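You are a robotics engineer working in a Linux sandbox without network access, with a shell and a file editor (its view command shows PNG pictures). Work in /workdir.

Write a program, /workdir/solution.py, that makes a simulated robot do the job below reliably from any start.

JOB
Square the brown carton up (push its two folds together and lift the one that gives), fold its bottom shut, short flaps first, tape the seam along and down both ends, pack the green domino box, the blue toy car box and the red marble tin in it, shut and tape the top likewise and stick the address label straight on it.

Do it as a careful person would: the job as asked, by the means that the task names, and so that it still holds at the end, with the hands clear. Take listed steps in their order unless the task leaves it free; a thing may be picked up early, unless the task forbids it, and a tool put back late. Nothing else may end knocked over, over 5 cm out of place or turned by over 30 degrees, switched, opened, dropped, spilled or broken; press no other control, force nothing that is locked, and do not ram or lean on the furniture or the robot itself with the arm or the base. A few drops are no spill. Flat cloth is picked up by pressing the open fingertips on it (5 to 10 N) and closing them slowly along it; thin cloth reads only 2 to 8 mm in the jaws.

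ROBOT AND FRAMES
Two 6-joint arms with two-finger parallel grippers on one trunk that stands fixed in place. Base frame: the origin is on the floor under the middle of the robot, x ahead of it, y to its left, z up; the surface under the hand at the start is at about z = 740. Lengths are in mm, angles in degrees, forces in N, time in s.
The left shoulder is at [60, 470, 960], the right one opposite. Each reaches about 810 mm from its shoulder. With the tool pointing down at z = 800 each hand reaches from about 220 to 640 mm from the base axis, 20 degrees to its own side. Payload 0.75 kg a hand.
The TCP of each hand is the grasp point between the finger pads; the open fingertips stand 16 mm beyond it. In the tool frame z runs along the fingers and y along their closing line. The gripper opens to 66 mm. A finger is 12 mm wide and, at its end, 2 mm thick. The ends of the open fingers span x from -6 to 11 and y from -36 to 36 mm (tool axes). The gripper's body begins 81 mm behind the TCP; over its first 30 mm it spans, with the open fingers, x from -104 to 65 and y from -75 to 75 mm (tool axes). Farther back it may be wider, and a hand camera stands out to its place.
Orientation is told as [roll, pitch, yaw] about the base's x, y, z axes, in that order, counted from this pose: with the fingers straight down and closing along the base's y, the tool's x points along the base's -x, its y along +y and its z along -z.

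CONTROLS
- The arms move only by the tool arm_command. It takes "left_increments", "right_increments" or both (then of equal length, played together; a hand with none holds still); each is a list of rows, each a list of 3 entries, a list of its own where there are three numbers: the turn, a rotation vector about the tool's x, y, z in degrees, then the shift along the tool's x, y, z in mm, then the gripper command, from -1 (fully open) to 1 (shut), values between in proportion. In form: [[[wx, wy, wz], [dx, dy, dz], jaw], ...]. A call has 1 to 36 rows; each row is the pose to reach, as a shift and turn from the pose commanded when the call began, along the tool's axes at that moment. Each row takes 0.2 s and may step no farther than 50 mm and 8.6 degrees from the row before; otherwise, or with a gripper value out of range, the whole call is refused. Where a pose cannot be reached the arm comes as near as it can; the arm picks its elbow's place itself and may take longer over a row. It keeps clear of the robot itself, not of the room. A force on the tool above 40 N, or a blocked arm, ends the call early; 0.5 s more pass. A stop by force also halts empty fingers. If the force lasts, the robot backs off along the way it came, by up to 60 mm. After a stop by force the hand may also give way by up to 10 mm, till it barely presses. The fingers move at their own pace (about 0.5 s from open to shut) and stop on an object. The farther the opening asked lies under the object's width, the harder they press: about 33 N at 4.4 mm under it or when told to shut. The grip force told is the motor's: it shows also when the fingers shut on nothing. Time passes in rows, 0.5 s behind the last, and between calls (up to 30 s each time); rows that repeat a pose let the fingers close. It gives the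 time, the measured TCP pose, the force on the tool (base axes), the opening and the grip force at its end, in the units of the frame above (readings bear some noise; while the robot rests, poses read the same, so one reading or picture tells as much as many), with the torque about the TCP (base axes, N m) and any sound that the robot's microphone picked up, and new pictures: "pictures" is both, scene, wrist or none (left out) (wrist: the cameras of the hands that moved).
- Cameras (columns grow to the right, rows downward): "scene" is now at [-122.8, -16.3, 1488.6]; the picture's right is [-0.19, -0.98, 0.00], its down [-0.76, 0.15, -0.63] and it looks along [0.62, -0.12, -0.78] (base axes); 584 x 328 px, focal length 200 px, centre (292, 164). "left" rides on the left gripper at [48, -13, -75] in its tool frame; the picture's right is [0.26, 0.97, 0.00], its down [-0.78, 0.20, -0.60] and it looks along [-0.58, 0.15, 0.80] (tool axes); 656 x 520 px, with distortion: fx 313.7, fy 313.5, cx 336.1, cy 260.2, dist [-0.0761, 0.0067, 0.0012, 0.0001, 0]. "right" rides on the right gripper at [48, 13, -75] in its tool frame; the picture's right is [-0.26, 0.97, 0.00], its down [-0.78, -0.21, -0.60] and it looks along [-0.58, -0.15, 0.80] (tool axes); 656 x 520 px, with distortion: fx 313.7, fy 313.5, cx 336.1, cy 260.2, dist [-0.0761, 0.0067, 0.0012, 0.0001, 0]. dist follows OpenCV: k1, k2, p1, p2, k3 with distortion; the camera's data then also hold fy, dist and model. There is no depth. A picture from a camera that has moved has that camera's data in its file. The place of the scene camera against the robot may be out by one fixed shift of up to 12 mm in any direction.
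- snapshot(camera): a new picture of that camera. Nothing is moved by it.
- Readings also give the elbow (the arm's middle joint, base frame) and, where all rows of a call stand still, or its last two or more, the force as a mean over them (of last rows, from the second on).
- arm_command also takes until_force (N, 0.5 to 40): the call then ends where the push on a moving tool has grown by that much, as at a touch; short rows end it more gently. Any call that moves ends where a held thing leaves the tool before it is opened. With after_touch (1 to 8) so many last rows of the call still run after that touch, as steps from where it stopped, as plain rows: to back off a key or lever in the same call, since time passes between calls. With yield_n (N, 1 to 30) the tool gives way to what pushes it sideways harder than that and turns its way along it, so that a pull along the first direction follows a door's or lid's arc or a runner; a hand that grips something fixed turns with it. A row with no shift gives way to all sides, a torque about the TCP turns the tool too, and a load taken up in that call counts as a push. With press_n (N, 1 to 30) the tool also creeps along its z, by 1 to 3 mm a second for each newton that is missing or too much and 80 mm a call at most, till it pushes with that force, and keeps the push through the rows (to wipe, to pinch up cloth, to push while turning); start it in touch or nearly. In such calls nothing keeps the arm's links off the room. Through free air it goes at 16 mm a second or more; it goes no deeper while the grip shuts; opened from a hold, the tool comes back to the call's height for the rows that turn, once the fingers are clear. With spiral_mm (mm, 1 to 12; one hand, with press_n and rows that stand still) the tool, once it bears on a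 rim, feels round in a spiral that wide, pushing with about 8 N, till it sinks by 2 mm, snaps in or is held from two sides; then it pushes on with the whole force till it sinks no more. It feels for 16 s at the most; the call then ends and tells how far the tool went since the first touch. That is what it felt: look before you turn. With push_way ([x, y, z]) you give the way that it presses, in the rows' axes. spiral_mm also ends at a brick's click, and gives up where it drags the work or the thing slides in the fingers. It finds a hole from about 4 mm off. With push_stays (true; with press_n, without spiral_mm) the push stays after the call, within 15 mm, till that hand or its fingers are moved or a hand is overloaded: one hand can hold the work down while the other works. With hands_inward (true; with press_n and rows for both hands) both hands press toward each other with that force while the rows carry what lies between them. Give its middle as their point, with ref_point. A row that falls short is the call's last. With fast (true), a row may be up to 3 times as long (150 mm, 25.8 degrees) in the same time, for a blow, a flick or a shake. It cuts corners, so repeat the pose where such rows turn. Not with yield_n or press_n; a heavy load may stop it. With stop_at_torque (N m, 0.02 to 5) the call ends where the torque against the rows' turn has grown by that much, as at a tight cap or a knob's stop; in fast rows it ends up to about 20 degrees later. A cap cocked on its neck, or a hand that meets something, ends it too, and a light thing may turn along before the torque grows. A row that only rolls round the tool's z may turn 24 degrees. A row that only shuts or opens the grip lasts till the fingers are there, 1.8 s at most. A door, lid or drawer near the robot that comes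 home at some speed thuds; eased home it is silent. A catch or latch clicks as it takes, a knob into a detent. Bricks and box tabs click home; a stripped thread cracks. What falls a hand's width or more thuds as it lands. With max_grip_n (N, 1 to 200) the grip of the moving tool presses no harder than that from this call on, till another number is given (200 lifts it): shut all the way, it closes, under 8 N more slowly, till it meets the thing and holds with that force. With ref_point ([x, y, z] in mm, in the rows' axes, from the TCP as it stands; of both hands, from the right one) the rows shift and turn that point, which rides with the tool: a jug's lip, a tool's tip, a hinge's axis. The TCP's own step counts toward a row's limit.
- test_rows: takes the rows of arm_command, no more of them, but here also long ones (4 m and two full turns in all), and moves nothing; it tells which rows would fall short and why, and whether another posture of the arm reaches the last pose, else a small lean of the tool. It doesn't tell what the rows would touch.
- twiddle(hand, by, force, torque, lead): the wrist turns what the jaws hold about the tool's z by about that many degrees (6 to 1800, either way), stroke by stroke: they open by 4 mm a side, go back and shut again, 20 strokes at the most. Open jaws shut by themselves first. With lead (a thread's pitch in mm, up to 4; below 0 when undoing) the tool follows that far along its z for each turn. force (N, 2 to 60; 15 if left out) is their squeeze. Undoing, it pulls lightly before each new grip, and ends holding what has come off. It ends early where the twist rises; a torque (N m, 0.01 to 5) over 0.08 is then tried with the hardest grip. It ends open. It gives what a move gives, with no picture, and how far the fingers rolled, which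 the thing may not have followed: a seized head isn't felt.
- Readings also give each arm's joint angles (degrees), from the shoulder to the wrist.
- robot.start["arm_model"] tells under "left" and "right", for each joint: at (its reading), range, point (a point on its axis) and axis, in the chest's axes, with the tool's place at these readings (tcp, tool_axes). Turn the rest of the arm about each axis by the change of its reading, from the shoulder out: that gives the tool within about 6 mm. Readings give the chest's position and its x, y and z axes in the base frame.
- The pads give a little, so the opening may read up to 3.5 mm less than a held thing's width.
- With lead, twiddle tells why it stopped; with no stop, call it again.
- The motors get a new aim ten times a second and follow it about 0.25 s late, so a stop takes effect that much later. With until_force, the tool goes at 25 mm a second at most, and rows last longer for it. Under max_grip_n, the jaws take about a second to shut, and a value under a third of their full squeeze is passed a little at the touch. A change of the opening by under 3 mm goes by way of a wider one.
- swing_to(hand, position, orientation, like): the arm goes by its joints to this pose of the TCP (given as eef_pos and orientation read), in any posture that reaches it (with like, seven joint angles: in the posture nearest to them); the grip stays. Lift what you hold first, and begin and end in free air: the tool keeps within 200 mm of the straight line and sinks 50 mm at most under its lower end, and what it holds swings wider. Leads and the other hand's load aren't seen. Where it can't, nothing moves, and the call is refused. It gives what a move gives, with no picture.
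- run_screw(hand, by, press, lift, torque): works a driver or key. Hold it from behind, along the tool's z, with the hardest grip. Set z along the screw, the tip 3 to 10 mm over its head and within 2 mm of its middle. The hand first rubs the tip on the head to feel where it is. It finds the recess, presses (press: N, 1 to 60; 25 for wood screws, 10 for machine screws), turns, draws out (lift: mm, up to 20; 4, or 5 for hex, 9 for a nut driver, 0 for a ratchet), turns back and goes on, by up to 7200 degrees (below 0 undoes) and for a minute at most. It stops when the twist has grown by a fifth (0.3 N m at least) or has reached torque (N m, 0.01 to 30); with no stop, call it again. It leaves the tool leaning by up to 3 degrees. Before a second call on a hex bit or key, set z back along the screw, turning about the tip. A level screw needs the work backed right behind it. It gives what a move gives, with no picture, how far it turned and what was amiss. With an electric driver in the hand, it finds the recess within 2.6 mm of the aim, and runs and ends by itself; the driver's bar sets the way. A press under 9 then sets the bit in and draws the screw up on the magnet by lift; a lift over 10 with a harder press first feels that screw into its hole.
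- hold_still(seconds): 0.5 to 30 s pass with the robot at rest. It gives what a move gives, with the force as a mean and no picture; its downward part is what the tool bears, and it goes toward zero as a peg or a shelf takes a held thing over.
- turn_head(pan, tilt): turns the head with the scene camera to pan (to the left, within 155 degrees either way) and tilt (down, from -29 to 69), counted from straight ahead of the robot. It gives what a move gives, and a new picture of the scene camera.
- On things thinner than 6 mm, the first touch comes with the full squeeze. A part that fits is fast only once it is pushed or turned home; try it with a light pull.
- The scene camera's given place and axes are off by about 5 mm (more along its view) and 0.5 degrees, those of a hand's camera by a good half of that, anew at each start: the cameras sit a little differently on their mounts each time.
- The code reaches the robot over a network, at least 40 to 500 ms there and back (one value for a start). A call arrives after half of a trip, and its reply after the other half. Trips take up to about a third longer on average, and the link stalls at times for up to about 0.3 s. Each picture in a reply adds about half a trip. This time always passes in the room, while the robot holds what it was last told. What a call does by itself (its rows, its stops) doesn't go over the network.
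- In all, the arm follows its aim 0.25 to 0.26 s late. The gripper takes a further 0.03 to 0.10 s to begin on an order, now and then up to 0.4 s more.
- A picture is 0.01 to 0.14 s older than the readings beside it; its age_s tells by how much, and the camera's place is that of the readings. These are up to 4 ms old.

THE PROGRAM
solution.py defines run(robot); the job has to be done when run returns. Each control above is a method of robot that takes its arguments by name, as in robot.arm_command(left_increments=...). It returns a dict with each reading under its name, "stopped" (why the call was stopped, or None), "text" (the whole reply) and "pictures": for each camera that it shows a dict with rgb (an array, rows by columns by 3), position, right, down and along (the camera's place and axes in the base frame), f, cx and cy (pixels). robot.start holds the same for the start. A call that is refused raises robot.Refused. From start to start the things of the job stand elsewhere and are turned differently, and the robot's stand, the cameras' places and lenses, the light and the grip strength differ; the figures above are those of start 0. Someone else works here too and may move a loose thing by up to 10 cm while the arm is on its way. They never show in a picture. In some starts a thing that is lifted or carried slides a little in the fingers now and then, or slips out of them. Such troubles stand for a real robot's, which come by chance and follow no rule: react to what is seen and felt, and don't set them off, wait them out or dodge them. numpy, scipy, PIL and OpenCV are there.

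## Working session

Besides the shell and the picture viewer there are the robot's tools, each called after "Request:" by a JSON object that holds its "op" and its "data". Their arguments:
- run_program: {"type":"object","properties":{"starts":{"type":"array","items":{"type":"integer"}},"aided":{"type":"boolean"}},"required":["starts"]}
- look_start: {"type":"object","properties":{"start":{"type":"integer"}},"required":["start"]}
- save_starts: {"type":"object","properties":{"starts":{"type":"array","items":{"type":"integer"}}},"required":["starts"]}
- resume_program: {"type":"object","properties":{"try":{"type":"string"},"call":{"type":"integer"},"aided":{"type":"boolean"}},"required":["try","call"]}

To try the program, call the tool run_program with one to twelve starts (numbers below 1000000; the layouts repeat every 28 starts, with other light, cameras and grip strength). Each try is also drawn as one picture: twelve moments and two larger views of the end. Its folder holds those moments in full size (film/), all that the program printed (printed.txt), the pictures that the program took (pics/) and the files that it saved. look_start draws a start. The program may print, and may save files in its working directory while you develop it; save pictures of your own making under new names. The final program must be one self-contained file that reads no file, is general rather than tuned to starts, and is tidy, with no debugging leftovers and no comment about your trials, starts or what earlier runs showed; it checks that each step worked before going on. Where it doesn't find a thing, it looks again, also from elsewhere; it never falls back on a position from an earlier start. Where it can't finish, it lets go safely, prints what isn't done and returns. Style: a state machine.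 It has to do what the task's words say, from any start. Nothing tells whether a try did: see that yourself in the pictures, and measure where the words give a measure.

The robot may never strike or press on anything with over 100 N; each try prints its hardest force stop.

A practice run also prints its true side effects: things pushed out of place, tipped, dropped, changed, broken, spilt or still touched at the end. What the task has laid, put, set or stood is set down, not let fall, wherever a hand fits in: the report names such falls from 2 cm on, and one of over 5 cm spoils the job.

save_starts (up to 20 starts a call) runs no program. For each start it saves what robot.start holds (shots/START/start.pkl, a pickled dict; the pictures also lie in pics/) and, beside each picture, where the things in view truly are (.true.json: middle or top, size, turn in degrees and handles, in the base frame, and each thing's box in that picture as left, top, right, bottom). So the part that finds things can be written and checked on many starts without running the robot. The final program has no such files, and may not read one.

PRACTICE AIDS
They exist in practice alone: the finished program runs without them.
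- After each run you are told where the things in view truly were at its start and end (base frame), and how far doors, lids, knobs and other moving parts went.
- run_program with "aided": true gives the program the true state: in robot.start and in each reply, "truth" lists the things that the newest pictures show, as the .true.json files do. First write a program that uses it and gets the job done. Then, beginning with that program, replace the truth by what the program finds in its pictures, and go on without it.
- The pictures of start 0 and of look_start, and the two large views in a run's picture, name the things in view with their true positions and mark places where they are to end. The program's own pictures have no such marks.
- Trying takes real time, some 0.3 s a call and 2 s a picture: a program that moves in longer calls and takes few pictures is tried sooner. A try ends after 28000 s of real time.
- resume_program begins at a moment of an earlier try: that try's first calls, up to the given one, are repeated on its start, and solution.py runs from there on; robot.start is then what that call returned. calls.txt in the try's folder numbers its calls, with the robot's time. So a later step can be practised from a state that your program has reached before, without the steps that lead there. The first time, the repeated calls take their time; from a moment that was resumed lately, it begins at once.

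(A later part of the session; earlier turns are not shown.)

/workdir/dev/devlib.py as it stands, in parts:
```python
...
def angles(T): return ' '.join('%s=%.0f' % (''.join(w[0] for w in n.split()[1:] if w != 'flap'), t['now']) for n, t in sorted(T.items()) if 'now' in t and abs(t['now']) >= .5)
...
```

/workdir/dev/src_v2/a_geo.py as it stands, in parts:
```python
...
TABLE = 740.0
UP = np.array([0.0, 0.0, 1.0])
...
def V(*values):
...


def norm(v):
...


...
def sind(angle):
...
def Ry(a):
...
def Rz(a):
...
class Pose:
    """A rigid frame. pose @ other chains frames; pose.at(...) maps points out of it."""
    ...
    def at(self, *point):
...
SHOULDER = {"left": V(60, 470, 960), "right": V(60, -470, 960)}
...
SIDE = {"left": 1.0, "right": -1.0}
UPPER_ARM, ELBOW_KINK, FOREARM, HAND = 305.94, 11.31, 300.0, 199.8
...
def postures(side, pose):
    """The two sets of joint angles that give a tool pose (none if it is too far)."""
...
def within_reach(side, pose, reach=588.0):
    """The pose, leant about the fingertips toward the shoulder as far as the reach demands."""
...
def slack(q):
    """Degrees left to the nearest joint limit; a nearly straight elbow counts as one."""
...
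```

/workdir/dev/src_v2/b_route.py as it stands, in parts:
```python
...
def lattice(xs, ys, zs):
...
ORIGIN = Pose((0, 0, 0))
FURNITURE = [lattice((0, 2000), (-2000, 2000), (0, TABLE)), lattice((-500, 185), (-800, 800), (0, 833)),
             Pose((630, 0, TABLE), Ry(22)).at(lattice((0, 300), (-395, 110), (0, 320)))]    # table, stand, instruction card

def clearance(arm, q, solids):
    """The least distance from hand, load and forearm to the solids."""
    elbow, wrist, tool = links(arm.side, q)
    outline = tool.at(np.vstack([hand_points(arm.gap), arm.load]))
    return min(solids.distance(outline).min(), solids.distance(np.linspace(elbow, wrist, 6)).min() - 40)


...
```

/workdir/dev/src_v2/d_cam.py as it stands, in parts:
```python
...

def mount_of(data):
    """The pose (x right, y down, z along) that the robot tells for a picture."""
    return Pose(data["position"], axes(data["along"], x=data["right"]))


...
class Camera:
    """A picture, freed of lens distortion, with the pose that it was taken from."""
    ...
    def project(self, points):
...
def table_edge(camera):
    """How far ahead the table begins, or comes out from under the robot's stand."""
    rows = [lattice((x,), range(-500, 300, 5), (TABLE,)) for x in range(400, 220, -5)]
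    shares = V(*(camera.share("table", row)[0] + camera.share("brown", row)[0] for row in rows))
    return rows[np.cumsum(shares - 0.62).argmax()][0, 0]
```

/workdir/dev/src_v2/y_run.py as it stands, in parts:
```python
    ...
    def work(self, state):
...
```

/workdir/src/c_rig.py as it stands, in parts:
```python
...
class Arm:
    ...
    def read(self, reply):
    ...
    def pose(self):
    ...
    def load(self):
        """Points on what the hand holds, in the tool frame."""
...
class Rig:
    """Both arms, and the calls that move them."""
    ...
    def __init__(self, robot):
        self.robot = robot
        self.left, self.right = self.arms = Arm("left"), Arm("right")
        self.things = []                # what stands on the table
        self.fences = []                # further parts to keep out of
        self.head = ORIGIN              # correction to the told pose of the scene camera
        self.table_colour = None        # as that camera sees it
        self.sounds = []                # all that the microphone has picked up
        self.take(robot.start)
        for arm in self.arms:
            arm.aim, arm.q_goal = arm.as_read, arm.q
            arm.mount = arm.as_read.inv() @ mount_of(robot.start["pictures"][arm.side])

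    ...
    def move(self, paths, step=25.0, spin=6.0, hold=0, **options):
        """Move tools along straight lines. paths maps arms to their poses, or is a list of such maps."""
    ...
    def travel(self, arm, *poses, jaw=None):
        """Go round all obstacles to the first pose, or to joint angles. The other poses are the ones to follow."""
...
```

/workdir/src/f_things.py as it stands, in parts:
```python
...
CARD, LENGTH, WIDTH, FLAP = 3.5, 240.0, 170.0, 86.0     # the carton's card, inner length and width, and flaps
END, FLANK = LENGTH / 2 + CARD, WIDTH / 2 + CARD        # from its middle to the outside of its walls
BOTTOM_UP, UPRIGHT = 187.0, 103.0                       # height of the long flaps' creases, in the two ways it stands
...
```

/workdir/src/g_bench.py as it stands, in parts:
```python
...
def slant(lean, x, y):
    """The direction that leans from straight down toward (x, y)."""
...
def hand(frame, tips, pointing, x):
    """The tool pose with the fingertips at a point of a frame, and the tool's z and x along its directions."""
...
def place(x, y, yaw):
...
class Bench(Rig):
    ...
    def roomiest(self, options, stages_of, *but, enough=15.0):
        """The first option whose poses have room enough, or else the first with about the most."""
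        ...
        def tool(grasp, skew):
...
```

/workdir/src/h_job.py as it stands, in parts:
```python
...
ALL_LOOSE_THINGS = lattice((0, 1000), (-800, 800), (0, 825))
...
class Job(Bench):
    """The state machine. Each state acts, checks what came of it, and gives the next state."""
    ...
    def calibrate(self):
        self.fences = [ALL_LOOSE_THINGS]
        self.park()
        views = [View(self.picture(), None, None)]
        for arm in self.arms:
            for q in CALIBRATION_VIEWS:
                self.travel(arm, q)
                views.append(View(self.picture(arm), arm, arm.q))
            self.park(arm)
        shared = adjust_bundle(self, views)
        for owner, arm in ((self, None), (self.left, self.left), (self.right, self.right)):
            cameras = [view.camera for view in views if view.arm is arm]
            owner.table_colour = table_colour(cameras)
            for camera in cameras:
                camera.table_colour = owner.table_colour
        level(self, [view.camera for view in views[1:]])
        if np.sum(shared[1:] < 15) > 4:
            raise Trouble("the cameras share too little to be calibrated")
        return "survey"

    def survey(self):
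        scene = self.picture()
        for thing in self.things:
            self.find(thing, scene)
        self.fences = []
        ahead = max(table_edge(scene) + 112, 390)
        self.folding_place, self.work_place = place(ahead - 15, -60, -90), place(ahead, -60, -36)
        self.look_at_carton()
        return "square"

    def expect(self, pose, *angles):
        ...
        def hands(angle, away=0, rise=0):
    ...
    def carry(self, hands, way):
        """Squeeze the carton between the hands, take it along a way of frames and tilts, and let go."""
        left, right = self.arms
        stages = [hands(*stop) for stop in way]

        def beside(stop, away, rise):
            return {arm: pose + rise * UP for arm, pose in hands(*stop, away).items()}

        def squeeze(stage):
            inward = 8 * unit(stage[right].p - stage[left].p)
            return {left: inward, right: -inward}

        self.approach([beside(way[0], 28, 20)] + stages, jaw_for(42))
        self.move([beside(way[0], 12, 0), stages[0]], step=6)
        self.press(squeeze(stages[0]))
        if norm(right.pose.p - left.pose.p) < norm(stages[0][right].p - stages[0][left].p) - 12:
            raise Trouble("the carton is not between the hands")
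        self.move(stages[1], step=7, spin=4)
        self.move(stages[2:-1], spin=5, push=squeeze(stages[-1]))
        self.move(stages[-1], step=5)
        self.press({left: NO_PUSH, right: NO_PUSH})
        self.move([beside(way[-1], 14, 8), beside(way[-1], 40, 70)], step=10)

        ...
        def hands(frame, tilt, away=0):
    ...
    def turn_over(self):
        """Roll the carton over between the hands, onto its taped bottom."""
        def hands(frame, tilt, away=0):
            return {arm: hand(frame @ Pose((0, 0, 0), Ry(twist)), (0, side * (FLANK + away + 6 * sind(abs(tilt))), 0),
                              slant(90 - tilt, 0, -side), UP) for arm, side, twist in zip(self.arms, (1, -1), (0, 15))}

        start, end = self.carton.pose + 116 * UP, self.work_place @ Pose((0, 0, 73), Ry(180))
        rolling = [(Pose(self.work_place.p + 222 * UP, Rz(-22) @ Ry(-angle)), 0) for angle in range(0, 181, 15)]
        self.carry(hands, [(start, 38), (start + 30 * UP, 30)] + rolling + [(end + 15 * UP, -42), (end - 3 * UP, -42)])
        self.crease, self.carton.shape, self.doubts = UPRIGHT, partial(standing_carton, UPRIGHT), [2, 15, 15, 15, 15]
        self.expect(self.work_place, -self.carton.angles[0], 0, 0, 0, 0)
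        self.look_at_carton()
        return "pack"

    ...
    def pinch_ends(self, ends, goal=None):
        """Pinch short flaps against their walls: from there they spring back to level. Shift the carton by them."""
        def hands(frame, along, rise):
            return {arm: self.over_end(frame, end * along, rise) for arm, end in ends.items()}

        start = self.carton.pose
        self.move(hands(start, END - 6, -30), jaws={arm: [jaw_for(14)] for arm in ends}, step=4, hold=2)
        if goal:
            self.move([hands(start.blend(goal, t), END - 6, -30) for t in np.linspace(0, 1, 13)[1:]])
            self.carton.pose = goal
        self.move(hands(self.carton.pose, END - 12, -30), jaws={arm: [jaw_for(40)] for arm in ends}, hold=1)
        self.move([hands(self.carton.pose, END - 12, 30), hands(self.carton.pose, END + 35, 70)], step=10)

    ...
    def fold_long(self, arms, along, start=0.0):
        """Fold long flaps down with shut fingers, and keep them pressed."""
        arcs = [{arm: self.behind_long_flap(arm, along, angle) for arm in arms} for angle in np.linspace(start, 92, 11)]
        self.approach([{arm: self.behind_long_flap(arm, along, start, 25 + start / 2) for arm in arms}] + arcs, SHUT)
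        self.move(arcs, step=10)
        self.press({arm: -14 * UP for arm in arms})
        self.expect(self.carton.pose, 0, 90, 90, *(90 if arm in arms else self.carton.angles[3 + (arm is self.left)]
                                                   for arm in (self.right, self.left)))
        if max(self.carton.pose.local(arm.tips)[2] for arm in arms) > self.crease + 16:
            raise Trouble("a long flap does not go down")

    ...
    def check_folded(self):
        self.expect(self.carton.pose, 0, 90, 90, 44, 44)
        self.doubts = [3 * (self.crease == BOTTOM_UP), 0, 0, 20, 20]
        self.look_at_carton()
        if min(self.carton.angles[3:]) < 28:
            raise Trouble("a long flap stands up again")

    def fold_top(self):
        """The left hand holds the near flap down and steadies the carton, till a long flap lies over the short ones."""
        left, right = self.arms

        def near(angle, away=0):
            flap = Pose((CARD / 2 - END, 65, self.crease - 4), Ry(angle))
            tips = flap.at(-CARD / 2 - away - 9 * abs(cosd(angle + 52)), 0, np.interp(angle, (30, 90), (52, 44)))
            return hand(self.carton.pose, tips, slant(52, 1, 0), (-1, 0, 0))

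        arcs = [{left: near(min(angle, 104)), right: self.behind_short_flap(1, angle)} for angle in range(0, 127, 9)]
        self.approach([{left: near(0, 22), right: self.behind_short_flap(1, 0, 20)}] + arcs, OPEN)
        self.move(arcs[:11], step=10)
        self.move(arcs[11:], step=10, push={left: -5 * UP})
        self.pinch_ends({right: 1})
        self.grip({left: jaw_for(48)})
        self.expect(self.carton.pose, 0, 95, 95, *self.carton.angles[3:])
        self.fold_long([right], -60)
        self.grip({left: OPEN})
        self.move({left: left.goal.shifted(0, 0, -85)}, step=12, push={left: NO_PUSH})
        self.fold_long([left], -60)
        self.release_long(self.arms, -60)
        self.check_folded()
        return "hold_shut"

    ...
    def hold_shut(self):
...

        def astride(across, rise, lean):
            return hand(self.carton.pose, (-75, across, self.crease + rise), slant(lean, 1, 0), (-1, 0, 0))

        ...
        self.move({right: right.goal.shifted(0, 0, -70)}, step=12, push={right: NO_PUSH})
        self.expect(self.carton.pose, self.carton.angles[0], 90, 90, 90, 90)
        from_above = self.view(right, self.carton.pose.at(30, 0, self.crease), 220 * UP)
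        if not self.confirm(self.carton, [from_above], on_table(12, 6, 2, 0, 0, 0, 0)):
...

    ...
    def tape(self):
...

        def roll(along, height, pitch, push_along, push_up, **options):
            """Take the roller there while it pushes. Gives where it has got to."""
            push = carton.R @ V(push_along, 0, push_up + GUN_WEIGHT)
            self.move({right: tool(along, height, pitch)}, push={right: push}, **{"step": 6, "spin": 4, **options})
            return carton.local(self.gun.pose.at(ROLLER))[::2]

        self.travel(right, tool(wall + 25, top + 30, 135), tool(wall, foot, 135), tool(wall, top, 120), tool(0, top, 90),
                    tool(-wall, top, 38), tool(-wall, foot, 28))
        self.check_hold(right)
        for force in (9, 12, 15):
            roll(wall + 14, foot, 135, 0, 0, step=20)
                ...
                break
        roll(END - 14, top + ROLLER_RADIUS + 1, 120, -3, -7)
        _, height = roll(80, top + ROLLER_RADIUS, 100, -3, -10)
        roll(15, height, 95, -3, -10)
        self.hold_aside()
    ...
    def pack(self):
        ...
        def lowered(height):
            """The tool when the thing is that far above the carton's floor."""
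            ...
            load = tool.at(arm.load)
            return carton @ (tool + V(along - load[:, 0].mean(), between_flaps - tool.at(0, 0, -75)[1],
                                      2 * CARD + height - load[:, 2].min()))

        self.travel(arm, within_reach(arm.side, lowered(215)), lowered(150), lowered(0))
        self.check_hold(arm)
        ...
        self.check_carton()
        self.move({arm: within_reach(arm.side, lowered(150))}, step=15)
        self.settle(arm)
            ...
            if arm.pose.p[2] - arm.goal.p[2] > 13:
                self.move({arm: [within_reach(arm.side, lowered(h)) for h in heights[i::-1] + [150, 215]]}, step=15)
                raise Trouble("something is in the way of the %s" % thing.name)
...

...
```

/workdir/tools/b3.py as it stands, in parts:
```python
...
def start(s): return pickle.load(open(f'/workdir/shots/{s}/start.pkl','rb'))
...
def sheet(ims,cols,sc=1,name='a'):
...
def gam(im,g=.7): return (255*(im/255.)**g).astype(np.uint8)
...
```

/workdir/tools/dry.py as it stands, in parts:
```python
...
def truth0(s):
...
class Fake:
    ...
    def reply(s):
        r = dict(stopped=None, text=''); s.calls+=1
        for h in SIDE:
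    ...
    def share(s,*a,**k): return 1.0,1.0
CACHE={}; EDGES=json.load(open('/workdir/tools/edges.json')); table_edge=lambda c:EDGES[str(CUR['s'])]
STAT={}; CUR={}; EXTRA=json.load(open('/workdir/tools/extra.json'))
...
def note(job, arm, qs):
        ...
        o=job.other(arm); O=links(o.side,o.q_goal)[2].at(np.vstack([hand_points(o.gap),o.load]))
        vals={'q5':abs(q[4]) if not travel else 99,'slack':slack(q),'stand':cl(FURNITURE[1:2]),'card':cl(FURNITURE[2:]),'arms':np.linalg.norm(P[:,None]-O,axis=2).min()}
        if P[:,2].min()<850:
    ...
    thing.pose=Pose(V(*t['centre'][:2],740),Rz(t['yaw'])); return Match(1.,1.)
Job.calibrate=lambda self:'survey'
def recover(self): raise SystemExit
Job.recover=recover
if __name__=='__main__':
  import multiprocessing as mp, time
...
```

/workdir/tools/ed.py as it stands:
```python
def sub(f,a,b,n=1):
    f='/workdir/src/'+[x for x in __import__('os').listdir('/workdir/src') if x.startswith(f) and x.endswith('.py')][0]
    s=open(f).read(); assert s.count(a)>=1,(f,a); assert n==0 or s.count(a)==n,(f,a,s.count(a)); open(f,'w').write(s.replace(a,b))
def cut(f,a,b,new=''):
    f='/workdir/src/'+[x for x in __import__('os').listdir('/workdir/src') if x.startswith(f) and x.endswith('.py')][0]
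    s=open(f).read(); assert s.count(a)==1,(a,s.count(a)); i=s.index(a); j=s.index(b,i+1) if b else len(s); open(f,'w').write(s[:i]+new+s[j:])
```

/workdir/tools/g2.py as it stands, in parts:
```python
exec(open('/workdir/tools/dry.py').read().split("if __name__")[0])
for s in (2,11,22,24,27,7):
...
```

```bash
cd /workdir; python3 - <<'E'
exec(open('tools/ed.py').read())
sub('h_','''        self.expect(self.carton.pose, 0, 90, 90, *(90 if arm in arms else self.carton.angles[3 + (arm is self.left)]
                                                   for arm in (self.right, self.left)))
''','''        for arm in arms:
            self.carton.angles[4 if arm is self.left else 3] = 90
''')
sub('h_','''        self.expect(self.carton.pose, 0, 90, 90, 44, 44)
        self.doubts = [3 * (self.crease == BOTTOM_UP), 0, 0, 20, 20]
''','''        self.carton.angles[1:], self.doubts = (90, 90, 44, 44), [2, 0, 0, 20, 20]
''')
sub('h_','''        self.expect(self.carton.pose, 0, 95, 95, *self.carton.angles[3:])
''','''        self.carton.angles[1:3] = 95
''')
sub('h_','''        self.expect(self.carton.pose, self.carton.angles[0], 90, 90, 90, 90)
''','''        self.carton.angles[1:] = 90
''')
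E
python3 tools/dry.py 7 2>&1 | tail -20; sed -i 's/^def recover(self): raise SystemExit/def recover(self): raise SystemExit/' tools/dry.py
```

```text
tape: the tape does not take
  ^ start 7
7 calls 89 rows 834 pics 27 time 301 cpu 5
fetch_gun r marble tin 3@7 (1) | self.pick_up(self.right, self.gun, [hand(ORIGIN, (-28, -17, 
```

```bash
cd /workdir; sed -i "s/r = dict(stopped=None, text='')/r = dict(stopped=None, text='heard: rip')/" tools/dry.py; python3 tools/dry.py 7 25 2>&1 | tail -20; tools/mk
```

```text
tape: the right hand cannot reach [ 678. -235. 1064.]
  ^ start 25
25 calls 72 rows 752 pics 26 time 267 cpu 6
7 calls 277 rows 2689 pics 76 time 939 cpu 19
fetch_gun r marble tin 3@7 (1) | self.pick_up(self.right, self.gun, [hand(ORIGIN, (-28, -17, 
tape r arms 19@7 (1) | roll(-50, height, 85, -3, -10)
tape r marble tin 3@7 (1) | self.put_back(right)
tape^ r card 1@7 (1) | roll(wall + 14, foot, 135, 0, 0, step=20)
tape^ r arms 19@7 (1) | roll(-50, height, 85, -3, -10)
built 23:36:31
```

```bash
cd /workdir; cat > /tmp/d.py <<'E'
import sys; sys.argv=['x']
exec(open('/workdir/tools/dry.py').read().replace("if __name__=='__main__':","if 0:"))
_pf=Rig.posture_for
def pf(self,arm,poses):
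    try: return _pf(self,arm,poses)
    except Trouble:
        if sys._getframe(2).f_code.co_name=='tape':
            print(self.carton.pose.p,self.carton.pose.yaw,self.carton.angles)
            for p in poses: print(p.p,[(q,round(slack(q))) for q in postures(arm.side,p)])
        raise
Rig.posture_for=pf
s=25; CUR.update(s=s,T=truth0(s)); job=Job(Fake(s))
try: job.work('calibrate')
except SystemExit: pass
E
python3 /tmp/d.py; cat tools/edges.json
```

```text
[422. -60. 740.] -36.0 [ 0. 90. 90. 90. 90.]
[ 678. -235. 1064.] []
[ 658. -220.  989.] [(array([  7.,  53.,  41.,  66.,  74., -36.]), 17), (array([   7.,   53.,   41., -114.,  -74.,  144.]), 17)]
[ 632. -201. 1069.] [(array([ 11.,  39.,  48.,  55.,  68., -37.]), 26), (array([  11.,   39.,   48., -125.,  -68.,  143.]), 26)]
[ 453.  -71. 1109.] [(array([ 42.,   8.,  86.,  18.,  34., -22.]), 62), (array([  42.,    8.,   86., -162.,  -34.,  158.]), 13)]
[ 219.   99. 1065.] [(array([ 91.,  29.,  72., -71.,  65.,  35.]), 41), (array([  91.,   29.,   72.,  109.,  -65., -145.]), 30)]
[201. 111. 997.] [(array([ 94.,  38.,  73., -80.,  69.,  40.]), 32), (array([  94.,   38.,   73.,  100.,  -69., -140.]), 32)]
tape: the right hand cannot reach [ 678. -235. 1064.]
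{"0": 225.0, "1": 325.0, "2": 265.0, "3": 325.0, "4": 320.0, "5": 225.0, "6": 320.0, "7": 230.0, "8": 225.0, "9": 270.0, "10": 265.0, "11": 280.0, "12": 325.0, "13": 225.0, "14": 320.0, "15": 325.0, "16": 325.0, "17": 275.0, "18": 335.0, "19": 330.0, "20": 275.0, "21": 325.0, "22": 230.0, "23": 275.0, "24": 225.0, "25": 310.0, "26": 305.0, "27": 305.0}
```

```bash
cd /workdir; python3 - <<'E'
exec(open('tools/ed.py').read())
sub('h_','''        self.travel(right, tool(wall + 25, top + 30, 135), tool(wall, foot, 135), tool(wall, top, 120), tool(0, top, 90),
                    tool(-wall, top, 38), tool(-wall, foot, 28))''','''        self.travel(right, tool(wall + 20, foot + 15, 135), tool(wall, top, 120), tool(0, top, 90),
                    tool(-wall, top, 38), tool(-wall, foot, 28))''')
E
python3 tools/dry.py 2>&1 | tail -50
```

```text
fold_bottom_ends: the right hand cannot reach [ 564. -136. 1003.]
  ^ start 4
fold_bottom_ends: the right hand cannot reach [ 564. -136. 1003.]
  ^ start 6
fold_bottom_ends: the right hand cannot reach [ 568. -128.  991.]
  ^ start 18
fold_bottom_ends: the right hand cannot reach [ 569. -132.  997.]
  ^ start 19
turn_over: the left hand cannot reach [500.  47. 886.]
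  ^ start 25
turn_over: the left hand cannot reach [495.  47. 886.]
  ^ start 27
fold_bottom_ends: the right hand cannot reach [ 564. -132.  997.]
  ^ start 1
fold_bottom_ends: the right hand cannot reach [ 564. -132.  997.]
  ^ start 12
fold_bottom_ends: the right hand cannot reach [ 564. -136. 1003.]
  ^ start 14
fold_bottom_ends: the right hand cannot reach [ 564. -132.  997.]
  ^ start 15
fold_bottom_ends: the right hand cannot reach [ 564. -132.  997.]
  ^ start 16
fold_bottom_ends: the right hand cannot reach [ 564. -132.  997.]
  ^ start 21
turn_over: the left hand cannot reach [495.  47. 886.]
  ^ start 26
tape r arms 19@24 19@22 19@7 19@8 19@0 19@2 (17) | roll(-50, height, 85, -3, -10)
tape^ r card -1@22 -1@11 1@0 1@2 1@5 1@8 (14) | self.put_back(right)
tape^ r arms 19@24 19@22 19@2 19@5 19@9 19@10 (14) | roll(-50, height, 85, -3, -10)
square l domino box -9@14 -5@20 -2@26 1@3 1@12 1@6 (13) | self.move([hands(start, 8), hands(start)], step=5)
tape r card -1@22 3@25 7@2 7@5 7@9 7@10 (13) | self.put_back(right)
fetch_gun r marble tin 3@7 9@27 (2) | self.pick_up(self.right, self.gun, [hand(ORIGIN, (-28, -17, 
tape r marble tin 3@7 9@27 (2) | self.put_back(right)
square l label 2@8 4@26 8@19 (3) | self.move([hands(start, 8), hands(start)], step=5)
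turn_over l label 8@8 10@24 (2) | self.carry(hands, [(start, 38), (start + 30 * UP, 30)] + rol
square l slack 2@26 2@24 2@11 (3) | lift(40, 55, 70, 88)
square r card 5@12 (1) | self.move([hands(start, 8), hands(start)], step=5)
square r marble tin 6@13 (1) | self.move([hands(start, 8), hands(start)], step=5)
pack^2 l label 2@17 (1) | self.pick_up(arm, thing, grasps, 66, 1.5, range(0, 180, 20) 
square l q5 10@22 (1) | lift(40, 55, 70, 88)
fetch_gun r q5 10@22 (1) | self.pick_up(self.right, self.gun, [hand(ORIGIN, (-28, -17, 
fetch_gun r card 1@22 (1) | self.pick_up(self.right, self.gun, [hand(ORIGIN, (-28, -17, 
tape r q5 10@22 (1) | self.put_back(right)
fetch_gun^ r q5 10@22 (1) | self.pick_up(self.right, self.gun, [hand(ORIGIN, (-28, -17, 
fetch_gun^ r card 0@22 (1) | self.pick_up(self.right, self.gun, [hand(ORIGIN, (-28, -17, 
tape^ r q5 10@22 (1) | self.put_back(right)
square r tape gun 8@24 (1) | self.move([hands(start, 8), hands(start)], step=5)
pack^2 l slack 1@24 (1) | self.pick_up(arm, thing, grasps, 66, 1.5, range(0, 180, 20) 
pack^2 l stand 3@24 (1) | self.pick_up(arm, thing, grasps, 66, 1.5, range(0, 180, 20) 
tape r slack 1@25 (1) | self.travel(right, tool(wall + 20, foot + 15, 135), tool(wal
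```

```bash
cd /workdir; python3 - <<'E'
exec(open('tools/ed.py').read())
sub('h_','''        ahead = max(table_edge(scene) + 112, 390)
        self.folding_place, self.work_place = place(ahead - 15, -60, -90), place(ahead, -60, -36)''','''        ahead = np.clip(table_edge(scene) + 100, 385, 425)
        self.folding_place, self.work_place = place(ahead, -60, -90), place(ahead, -55, -36)''')
sub('h_','''        self.move([hands(self.carton.pose, END - 12, 30), hands(self.carton.pose, END + 35, 70)], step=10)''',
'''        self.move([{arm: within_reach(arm.side, pose) for arm, pose in hands(self.carton.pose, along, rise).items()}
                   for along, rise in ((END - 12, 30), (END + 35, 70))], step=10)''')
sub('h_','''        self.carry(hands, [(start, 38), (start + 30 * UP, 30)] + rolling + [(end + 15 * UP, -42), (end - 3 * UP, -42)])''',
'''        tilt = self.roomiest((40, 44, 48, 52), lambda t: [hands(start + 20 * UP, t, 28), hands(start, t)], self.carton)
        self.carry(hands, [(start, tilt), (start + 30 * UP, tilt - 8)] + rolling + [(end + 15 * UP, -tilt), (end - 3 * UP, -tilt)])''')
sub('h_','''        self.move([beside(way[-1], 14, 8), beside(way[-1], 40, 70)], step=10)''','''        self.move([beside(way[-1], 14, 8), beside(way[-1], 34, 60)], step=10)''')
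sub('h_','''            return {arm: pose + rise * UP for arm, pose in hands(*stop, away).items()}''','''            return {arm: within_reach(arm.side, pose + rise * UP) for arm, pose in hands(*stop, away).items()}''')
sub('h_','''        self.travel(right, tool(wall + 20, foot + 15, 135), tool(wall, top, 120),''','''        steep = self.roomiest((135, 130, 125, 120), lambda pitch: [{right: tool(wall + 20, foot, pitch)}, {right: tool(wall, top + 25, pitch)}],
                              self.carton, enough=10)
        self.travel(right, tool(wall + 20, foot + 15, steep), tool(wall, top, 120),''')
s=open('src/h_job.py').read()
import re
a=s.index('        for force in (9, 12, 15):'); b=s.index('        roll(END - 14')
s=s[:a]+s[a:b].replace(', 135,',', steep,')+s[b:]
s=s.replace('''            self.move({right: tool(along, height, pitch)}, push={right: push}, **{"step": 6, "spin": 4, **options})''','''            brace = carton.R @ V(-0.7 * push_along * (abs(along) > END), 0, left.push[2])
            self.move({right: tool(along, height, pitch), left: left.goal}, push={right: push, left: brace}, **{"step": 6, "spin": 4, **options})''')
s=s.replace("(-75, across, self.crease + rise)","(-65, across, self.crease + rise)").replace("roll(15, height, 95, -3, -10)","roll(28, height, 95, -3, -10)")
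open('src/h_job.py','w').write(s)
E
python3 tools/dry.py 1 18 25 27 7 4 2>&1 | tail -50
```

```text
turn_over: the left hand cannot reach [501.  53. 886.]
  ^ start 18
18 calls 107 rows 1072 pics 32 time 375 cpu 10
27 calls 279 rows 2691 pics 77 time 943 cpu 24
7 calls 277 rows 2678 pics 76 time 937 cpu 21
turn_over: the left hand cannot reach [501.  53. 886.]
  ^ start 1
1 calls 107 rows 1072 pics 32 time 375 cpu 9
25 calls 278 rows 2713 pics 76 time 945 cpu 25
turn_over: the left hand cannot reach [497.  53. 886.]
  ^ start 4
4 calls 107 rows 1080 pics 32 time 376 cpu 10
square l domino box 3@27 5@1 5@18 (3) | lift(40, 55, 70, 88)
tape r arms 19@25 19@1 19@18 19@4 19@7 19@27 (6) | roll(-50, height, 85, -3, -10)
tape l arms 19@25 19@1 19@18 19@4 19@7 19@27 (6) | roll(-50, height, 85, -3, -10)
tape r card 7@4 7@1 7@18 7@25 7@27 (5) | self.put_back(right)
turn_over l slack 2@25 (1) | self.carry(hands, [(start, tilt), (start + 30 * UP, tilt - 8
pack^3 l label 3@27 4@25 (2) | self.pick_up(arm, thing, grasps, 66, 1.5, range(0, 180, 20) 
tape^ r card 2@25 7@27 (2) | roll(wall + 14, foot, steep, 0, 0, step=20)
tape^ r arms 19@7 19@25 19@27 (3) | roll(-50, height, 85, -3, -10)
tape^ l arms 19@7 19@25 19@27 (3) | roll(-50, height, 85, -3, -10)
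fetch_gun r marble tin 3@7 9@27 (2) | self.pick_up(self.right, self.gun, [hand(ORIGIN, (-28, -17, 
tape r marble tin 3@7 9@27 (2) | self.put_back(right)
```

```bash
cd /workdir; cat > /tmp/d.py <<'E'
exec(open('/workdir/tools/b3.py').read())
def hands(frame, tilt, away=0):
    return {arm: hand(frame @ Pose((0, 0, 0), Ry(twist)), (0, side * (FLANK + away + 6 * sind(abs(tilt))), 0), slant(90 - tilt, 0, -side), UP) for arm, side, twist in zip(SIDE, (1, -1), (0, 15))}
for x,y,yaw in ((425,-55,-36),(425,-45,-33),(390,-55,-36)):
    W=place(x,y,yaw); print(x,y,yaw)
    for name,f,ts in (('start',W+116*UP,(38,44,50,56)),('start30',W+146*UP,(30,38,44,50)),('end',W@Pose((0,0,73),Ry(180)),(-42,-48,-54))):
        print(name,[(t,[round(norm(p.at(0,0,-HAND)-SHOULDER[a])) for a,p in hands(f,t).items()]) for t in ts])
    for ry in (-22,-14):
      print('roll',ry,[[round(norm(p.at(0,0,-HAND)-SHOULDER[a])) for a,p in hands(Pose(W.p+222*UP,Rz(ry)@Ry(-an)),0).items()] for an in (0,90,180)])
E
python3 /tmp/d.py
```

```text
425 -55 -36
start [(38, [607, 302]), (44, [607, 318]), (50, [607, 337]), (56, [609, 357])]
start30 [(30, [609, 285]), (38, [609, 305]), (44, [610, 323]), (50, [611, 343])]
end [(-42, [605, 310]), (-48, [605, 327]), (-54, [605, 345])]
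roll -22 [[537, 284], [537, 284], [537, 284]]
roll -14 [[495, 315], [495, 315], [495, 315]]
425 -45 -33
start [(38, [588, 314]), (44, [589, 330]), (50, [590, 349]), (56, [592, 368])]
start30 [(30, [589, 297]), (38, [590, 317]), (44, [592, 335]), (50, [594, 355])]
end [(-42, [587, 323]), (-48, [587, 339]), (-54, [587, 356])]
roll -22 [[533, 289], [533, 289], [533, 289]]
roll -14 [[491, 319], [491, 319], [491, 319]]
390 -55 -36
start [(38, [577, 275]), (44, [578, 291]), (50, [579, 310]), (56, [581, 330])]
start30 [(30, [579, 258]), (38, [579, 279]), (44, [581, 297]), (50, [583, 317])]
end [(-42, [576, 283]), (-48, [576, 300]), (-54, [576, 318])]
roll -22 [[506, 254], [506, 254], [506, 254]]
roll -14 [[464, 283], [464, 283], [464, 283]]
```

```bash
cd /workdir; python3 - <<'E'
exec(open('tools/ed.py').read())
sub('h_','zip(self.arms, (1, -1), (0, 15))','zip(self.arms, (1, -1), (-15, 15))')
sub('h_','''        tilt = self.roomiest((40, 44, 48, 52), lambda t: [hands(start + 20 * UP, t, 28), hands(start, t)], self.carton)
        self.carry(hands, [(start, tilt), (start + 30 * UP, tilt - 8)] + rolling + [(end + 15 * UP, -tilt), (end - 3 * UP, -tilt)])''','''        self.carry(hands, [(start, 40), (start + 30 * UP, 34)] + rolling + [(end + 15 * UP, -42), (end - 3 * UP, -42)])''')
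sub('h_','place(ahead, -55, -36)','place(ahead, -55, -35)')
E
python3 tools/dry.py 1 18 25 27 7 4 2>&1 | tail -50
```

```text
pack: the left hand cannot reach [ 433.  -37. 1005.]
  ^ start 18
18 calls 142 rows 1407 pics 42 time 493 cpu 13
27 calls 275 rows 2655 pics 73 time 924 cpu 23
pack: the left hand cannot reach [ 428.  -37. 1005.]
  ^ start 4
4 calls 142 rows 1397 pics 42 time 491 cpu 13
pack: the left hand cannot reach [ 433.  -37. 1005.]
  ^ start 1
1 calls 142 rows 1409 pics 42 time 494 cpu 13
25 calls 274 rows 2677 pics 72 time 926 cpu 23
7 calls 273 rows 2660 pics 72 time 922 cpu 22
square l domino box 3@27 5@1 5@18 (3) | lift(40, 55, 70, 88)
tape r arms 19@7 19@4 19@25 19@1 19@18 19@27 (6) | roll(-50, height, 85, -3, -10)
tape l arms 19@7 19@4 19@25 19@1 19@18 19@27 (6) | roll(-50, height, 85, -3, -10)
tape r card 7@1 7@18 7@25 7@4 7@27 (5) | self.put_back(right)
pack^3 l label 2@4 3@27 4@25 (3) | self.pick_up(arm, thing, grasps, 66, 1.5, range(0, 180, 20) 
tape^ r card -0@25 5@27 (2) | roll(wall + 14, foot, steep, 0, 0, step=20)
tape^ r arms 19@27 19@25 19@7 (3) | roll(-50, height, 85, -3, -10)
tape^ l arms 19@27 19@25 19@7 (3) | roll(-50, height, 85, -3, -10)
fetch_gun r marble tin 3@7 9@27 (2) | self.pick_up(self.right, self.gun, [hand(ORIGIN, (-28, -17, 
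tape r marble tin 3@7 9@27 (2) | self.put_back(right)
```

```bash
cd /workdir; python3 - <<'E'
exec(open('tools/ed.py').read())
sub('h_','''            return carton @ (tool + V(along - load[:, 0].mean(), between_flaps - tool.at(0, 0, -75)[1],
                                      2 * CARD + height - load[:, 2].min()))
''','''            tool += V(along - load[:, 0].mean(), between_flaps - tool.at(0, 0, -75)[1], 2 * CARD + height - load[:, 2].min())
            return within_reach(arm.side, carton @ tool, 592)
''')
sub('h_','within_reach(arm.side, lowered(215))','lowered(215)')
sub('h_','within_reach(arm.side, lowered(150))','lowered(150)')
sub('h_','within_reach(arm.side, lowered(h))','lowered(h)',2)
E
python3 tools/dry.py 2>&1 | tail -50
```

```text
tape r arms 19@24 19@2 19@5 19@9 19@10 19@11 (28) | roll(-50, height, 85, -3, -10)
tape l arms 19@24 19@2 19@5 19@9 19@10 19@11 (28) | roll(-50, height, 85, -3, -10)
tape^ r arms 19@26 19@27 19@1 19@3 19@15 19@16 (28) | roll(-50, height, 85, -3, -10)
tape^ l arms 19@26 19@27 19@1 19@3 19@15 19@16 (28) | roll(-50, height, 85, -3, -10)
square l domino box -9@14 -5@20 -2@26 1@3 1@12 1@6 (13) | self.move([hands(start, 8), hands(start)], step=5)
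tape r card -8@19 -1@22 7@1 7@3 7@15 7@16 (23) | self.put_back(right)
tape^ r card -14@1 -14@3 -14@15 -14@16 -14@18 -14@21 (24) | roll(wall + 14, foot, steep, 0, 0, step=20)
pack^3 l label 0@6 1@26 2@4 2@19 3@27 4@25 (6) | self.pick_up(arm, thing, grasps, 66, 1.5, range(0, 180, 20) 
fetch_gun r marble tin 3@7 9@27 (2) | self.pick_up(self.right, self.gun, [hand(ORIGIN, (-28, -17, 
tape r marble tin 3@7 9@27 (2) | self.put_back(right)
square l label 2@8 4@26 8@19 (3) | self.move([hands(start, 8), hands(start)], step=5)
turn_over l label 0@8 0@24 (2) | self.carry(hands, [(start, 40), (start + 30 * UP, 34)] + rol
square l slack 2@26 2@24 2@11 (3) | lift(40, 55, 70, 88)
square r card 5@12 (1) | self.move([hands(start, 8), hands(start)], step=5)
square r marble tin 6@13 (1) | self.move([hands(start, 8), hands(start)], step=5)
pack^2 l label 2@17 (1) | self.pick_up(arm, thing, grasps, 66, 1.5, range(0, 180, 20) 
fetch_gun r card -8@19 1@22 (2) | self.pick_up(self.right, self.gun, [hand(ORIGIN, (-28, -17, 
fetch_gun^ r card -8@19 0@22 (2) | self.pick_up(self.right, self.gun, [hand(ORIGIN, (-28, -17, 
square l q5 10@22 (1) | lift(40, 55, 70, 88)
fetch_gun r q5 10@22 (1) | self.pick_up(self.right, self.gun, [hand(ORIGIN, (-28, -17, 
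tape r q5 10@22 (1) | self.put_back(right)
fetch_gun^ r q5 10@22 (1) | self.pick_up(self.right, self.gun, [hand(ORIGIN, (-28, -17, 
tape^ r q5 10@22 (1) | self.put_back(right)
square r tape gun 8@24 (1) | self.move([hands(start, 8), hands(start)], step=5)
pack^2 l slack 1@24 (1) | self.pick_up(arm, thing, grasps, 66, 1.5, range(0, 180, 20) 
pack^2 l stand 3@24 (1) | self.pick_up(arm, thing, grasps, 66, 1.5, range(0, 180, 20) 
```

```bash
cd /workdir; cat > /tmp/d.py <<'E'
exec(open('/workdir/tools/b3.py').read())
E_=json.load(open('/workdir/tools/edges.json')); ims=[]
for s in range(28):
    d=start(s)['pictures']['scene']; c=Camera(d,mount_of(d))
    xs=np.arange(850,150,-4.); ys=np.arange(400,-700,-4.)
    P=c.project(lattice(xs,ys,(TABLE,))).reshape(len(xs),len(ys),2).astype(np.float32)
    im=gam(cv2.remap(c.rgb,P[...,0],P[...,1],cv2.INTER_LINEAR))
    for x,col in ((E_[str(s)],(255,0,0)),(630,(0,255,255)),(E_[str(s)]+405,(255,255,0))):
        r=int((850-x)/4); im[r,::3]=col
    cv2.putText(im,str(s),(3,20),0,.6,(255,0,0),2); ims.append(im)
sheet(ims,6)
E
python3 /tmp/d.py
```

```text
(no output)
```

View /workdir/view/a.png

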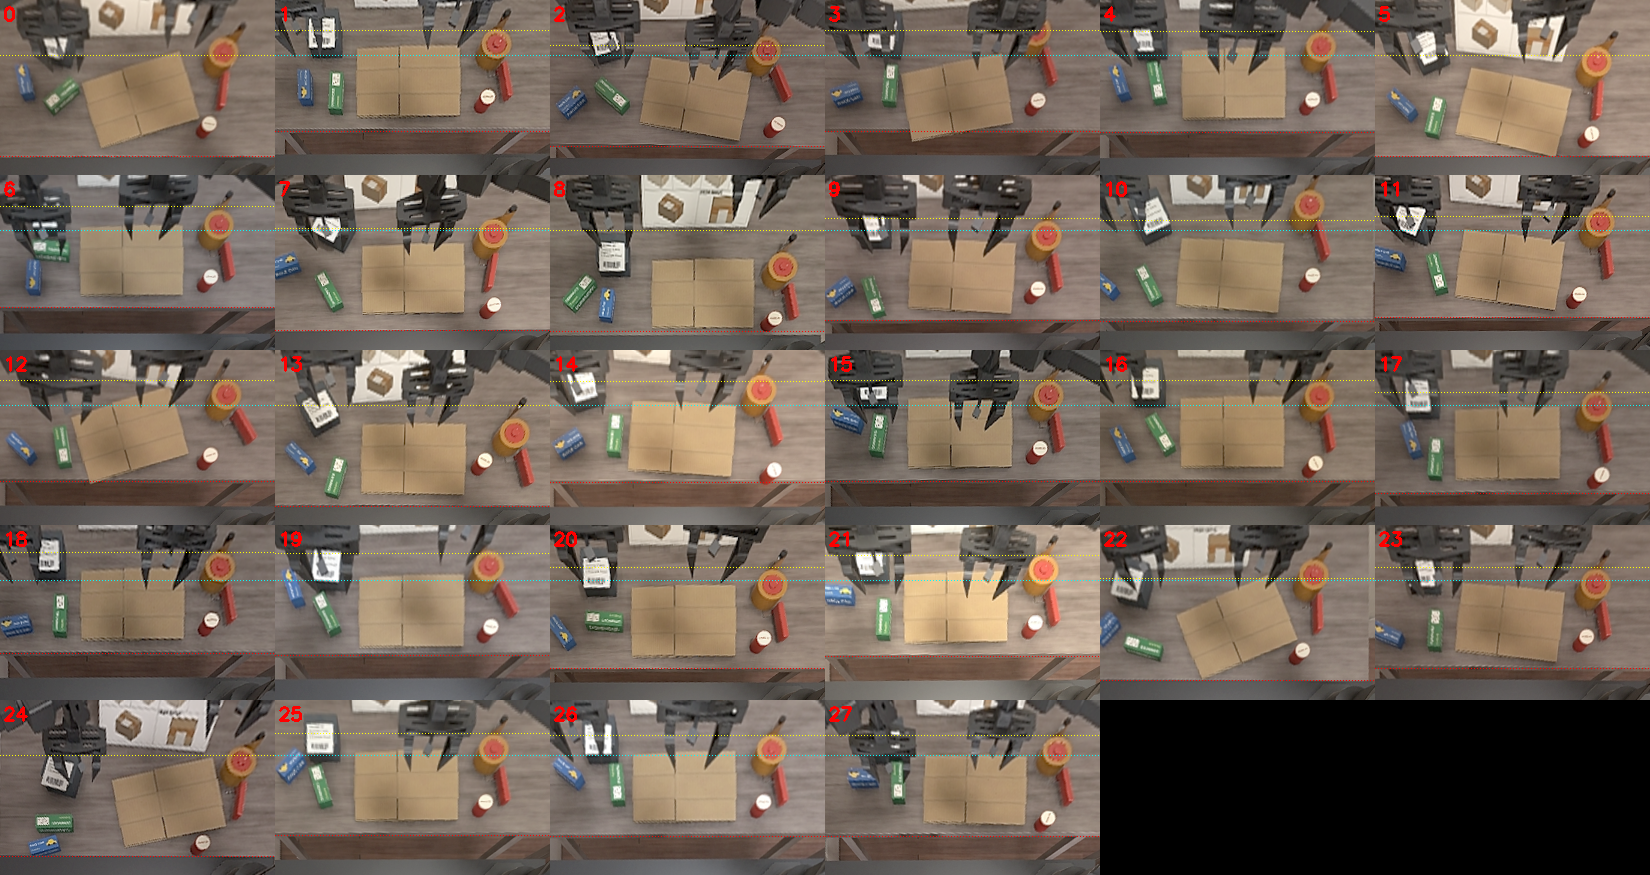

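```bash
cd /workdir; python3 - <<'E'
exec(open('tools/ed.py').read())
cut('b_','FURNITURE = [','def clearance','''FURNITURE = [lattice((0, 2000), (-2000, 2000), (0, TABLE)), lattice((-500, 185), (-800, 800), (0, 833))]    # table, stand


def instruction_card(table_edge):
    """The room at the back of the table where the card with the instructions leans."""
    return Pose((table_edge + 405, 0, TABLE), Ry(22)).at(lattice((0, 300), (-395, 110), (0, 320)))


''')
sub('h_','self.fences = [ALL_LOOSE_THINGS]','self.fences = [ALL_LOOSE_THINGS, instruction_card(NEAREST_EDGE)]')
sub('h_','''        self.fences = []
        ahead = np.clip(table_edge(scene) + 100, 385, 425)''','''        edge = table_edge(scene)
        self.fences = [instruction_card(edge)]
        ahead = np.clip(edge + 100, 385, 425)''')
sub('d_','for x in range(400, 220, -5)]','for x in range(400, NEAREST_EDGE - 1, -5)]')
sub('d_','def mount_of(data):','NEAREST_EDGE = 225      # the robot\'s stand hides the table nearer than this\n\n\ndef mount_of(data):')
E
sed -i "s/'card':cl(FURNITURE\[2:\])/'card':cl(job.fences[-1:] or FURNITURE[1:])/" tools/dry.py; python3 tools/dry.py 1 18 19 7 2>&1 | tail -20; tools/mk
```

```text
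18 calls 273 rows 2646 pics 72 time 919 cpu 24
19 calls 273 rows 2604 pics 72 time 911 cpu 23
1 calls 273 rows 2658 pics 72 time 921 cpu 25
7 calls 273 rows 2659 pics 72 time 922 cpu 22
square l domino box 5@1 5@18 (2) | self.move([hands(start, 8), hands(start)], step=5)
tape r arms 19@7 19@19 19@1 19@18 (4) | roll(-50, height, 85, -3, -10)
tape l arms 19@7 19@19 19@1 19@18 (4) | roll(-50, height, 85, -3, -10)
tape^ r arms 19@19 19@7 19@1 19@18 (4) | roll(-50, height, 85, -3, -10)
tape^ l arms 19@19 19@7 19@1 19@18 (4) | roll(-50, height, 85, -3, -10)
square l label 8@19 (1) | lift(40, 55, 70, 88)
fetch_gun r card 10@19 (1) | self.pick_up(self.right, self.gun, [hand(ORIGIN, (-28, -17, 
tape r card 8@19 (1) | self.put_back(right)
pack^3 l label 2@19 (1) | self.pick_up(arm, thing, grasps, 66, 1.5, range(0, 180, 20) 
fetch_gun^ r card 10@19 (1) | self.pick_up(self.right, self.gun, [hand(ORIGIN, (-28, -17, 
tape^ r card 8@19 (1) | self.put_back(right)
fetch_gun r marble tin 3@7 (1) | self.pick_up(self.right, self.gun, [hand(ORIGIN, (-28, -17, 
tape r marble tin 3@7 (1) | self.put_back(right)
built 23:51:55
```

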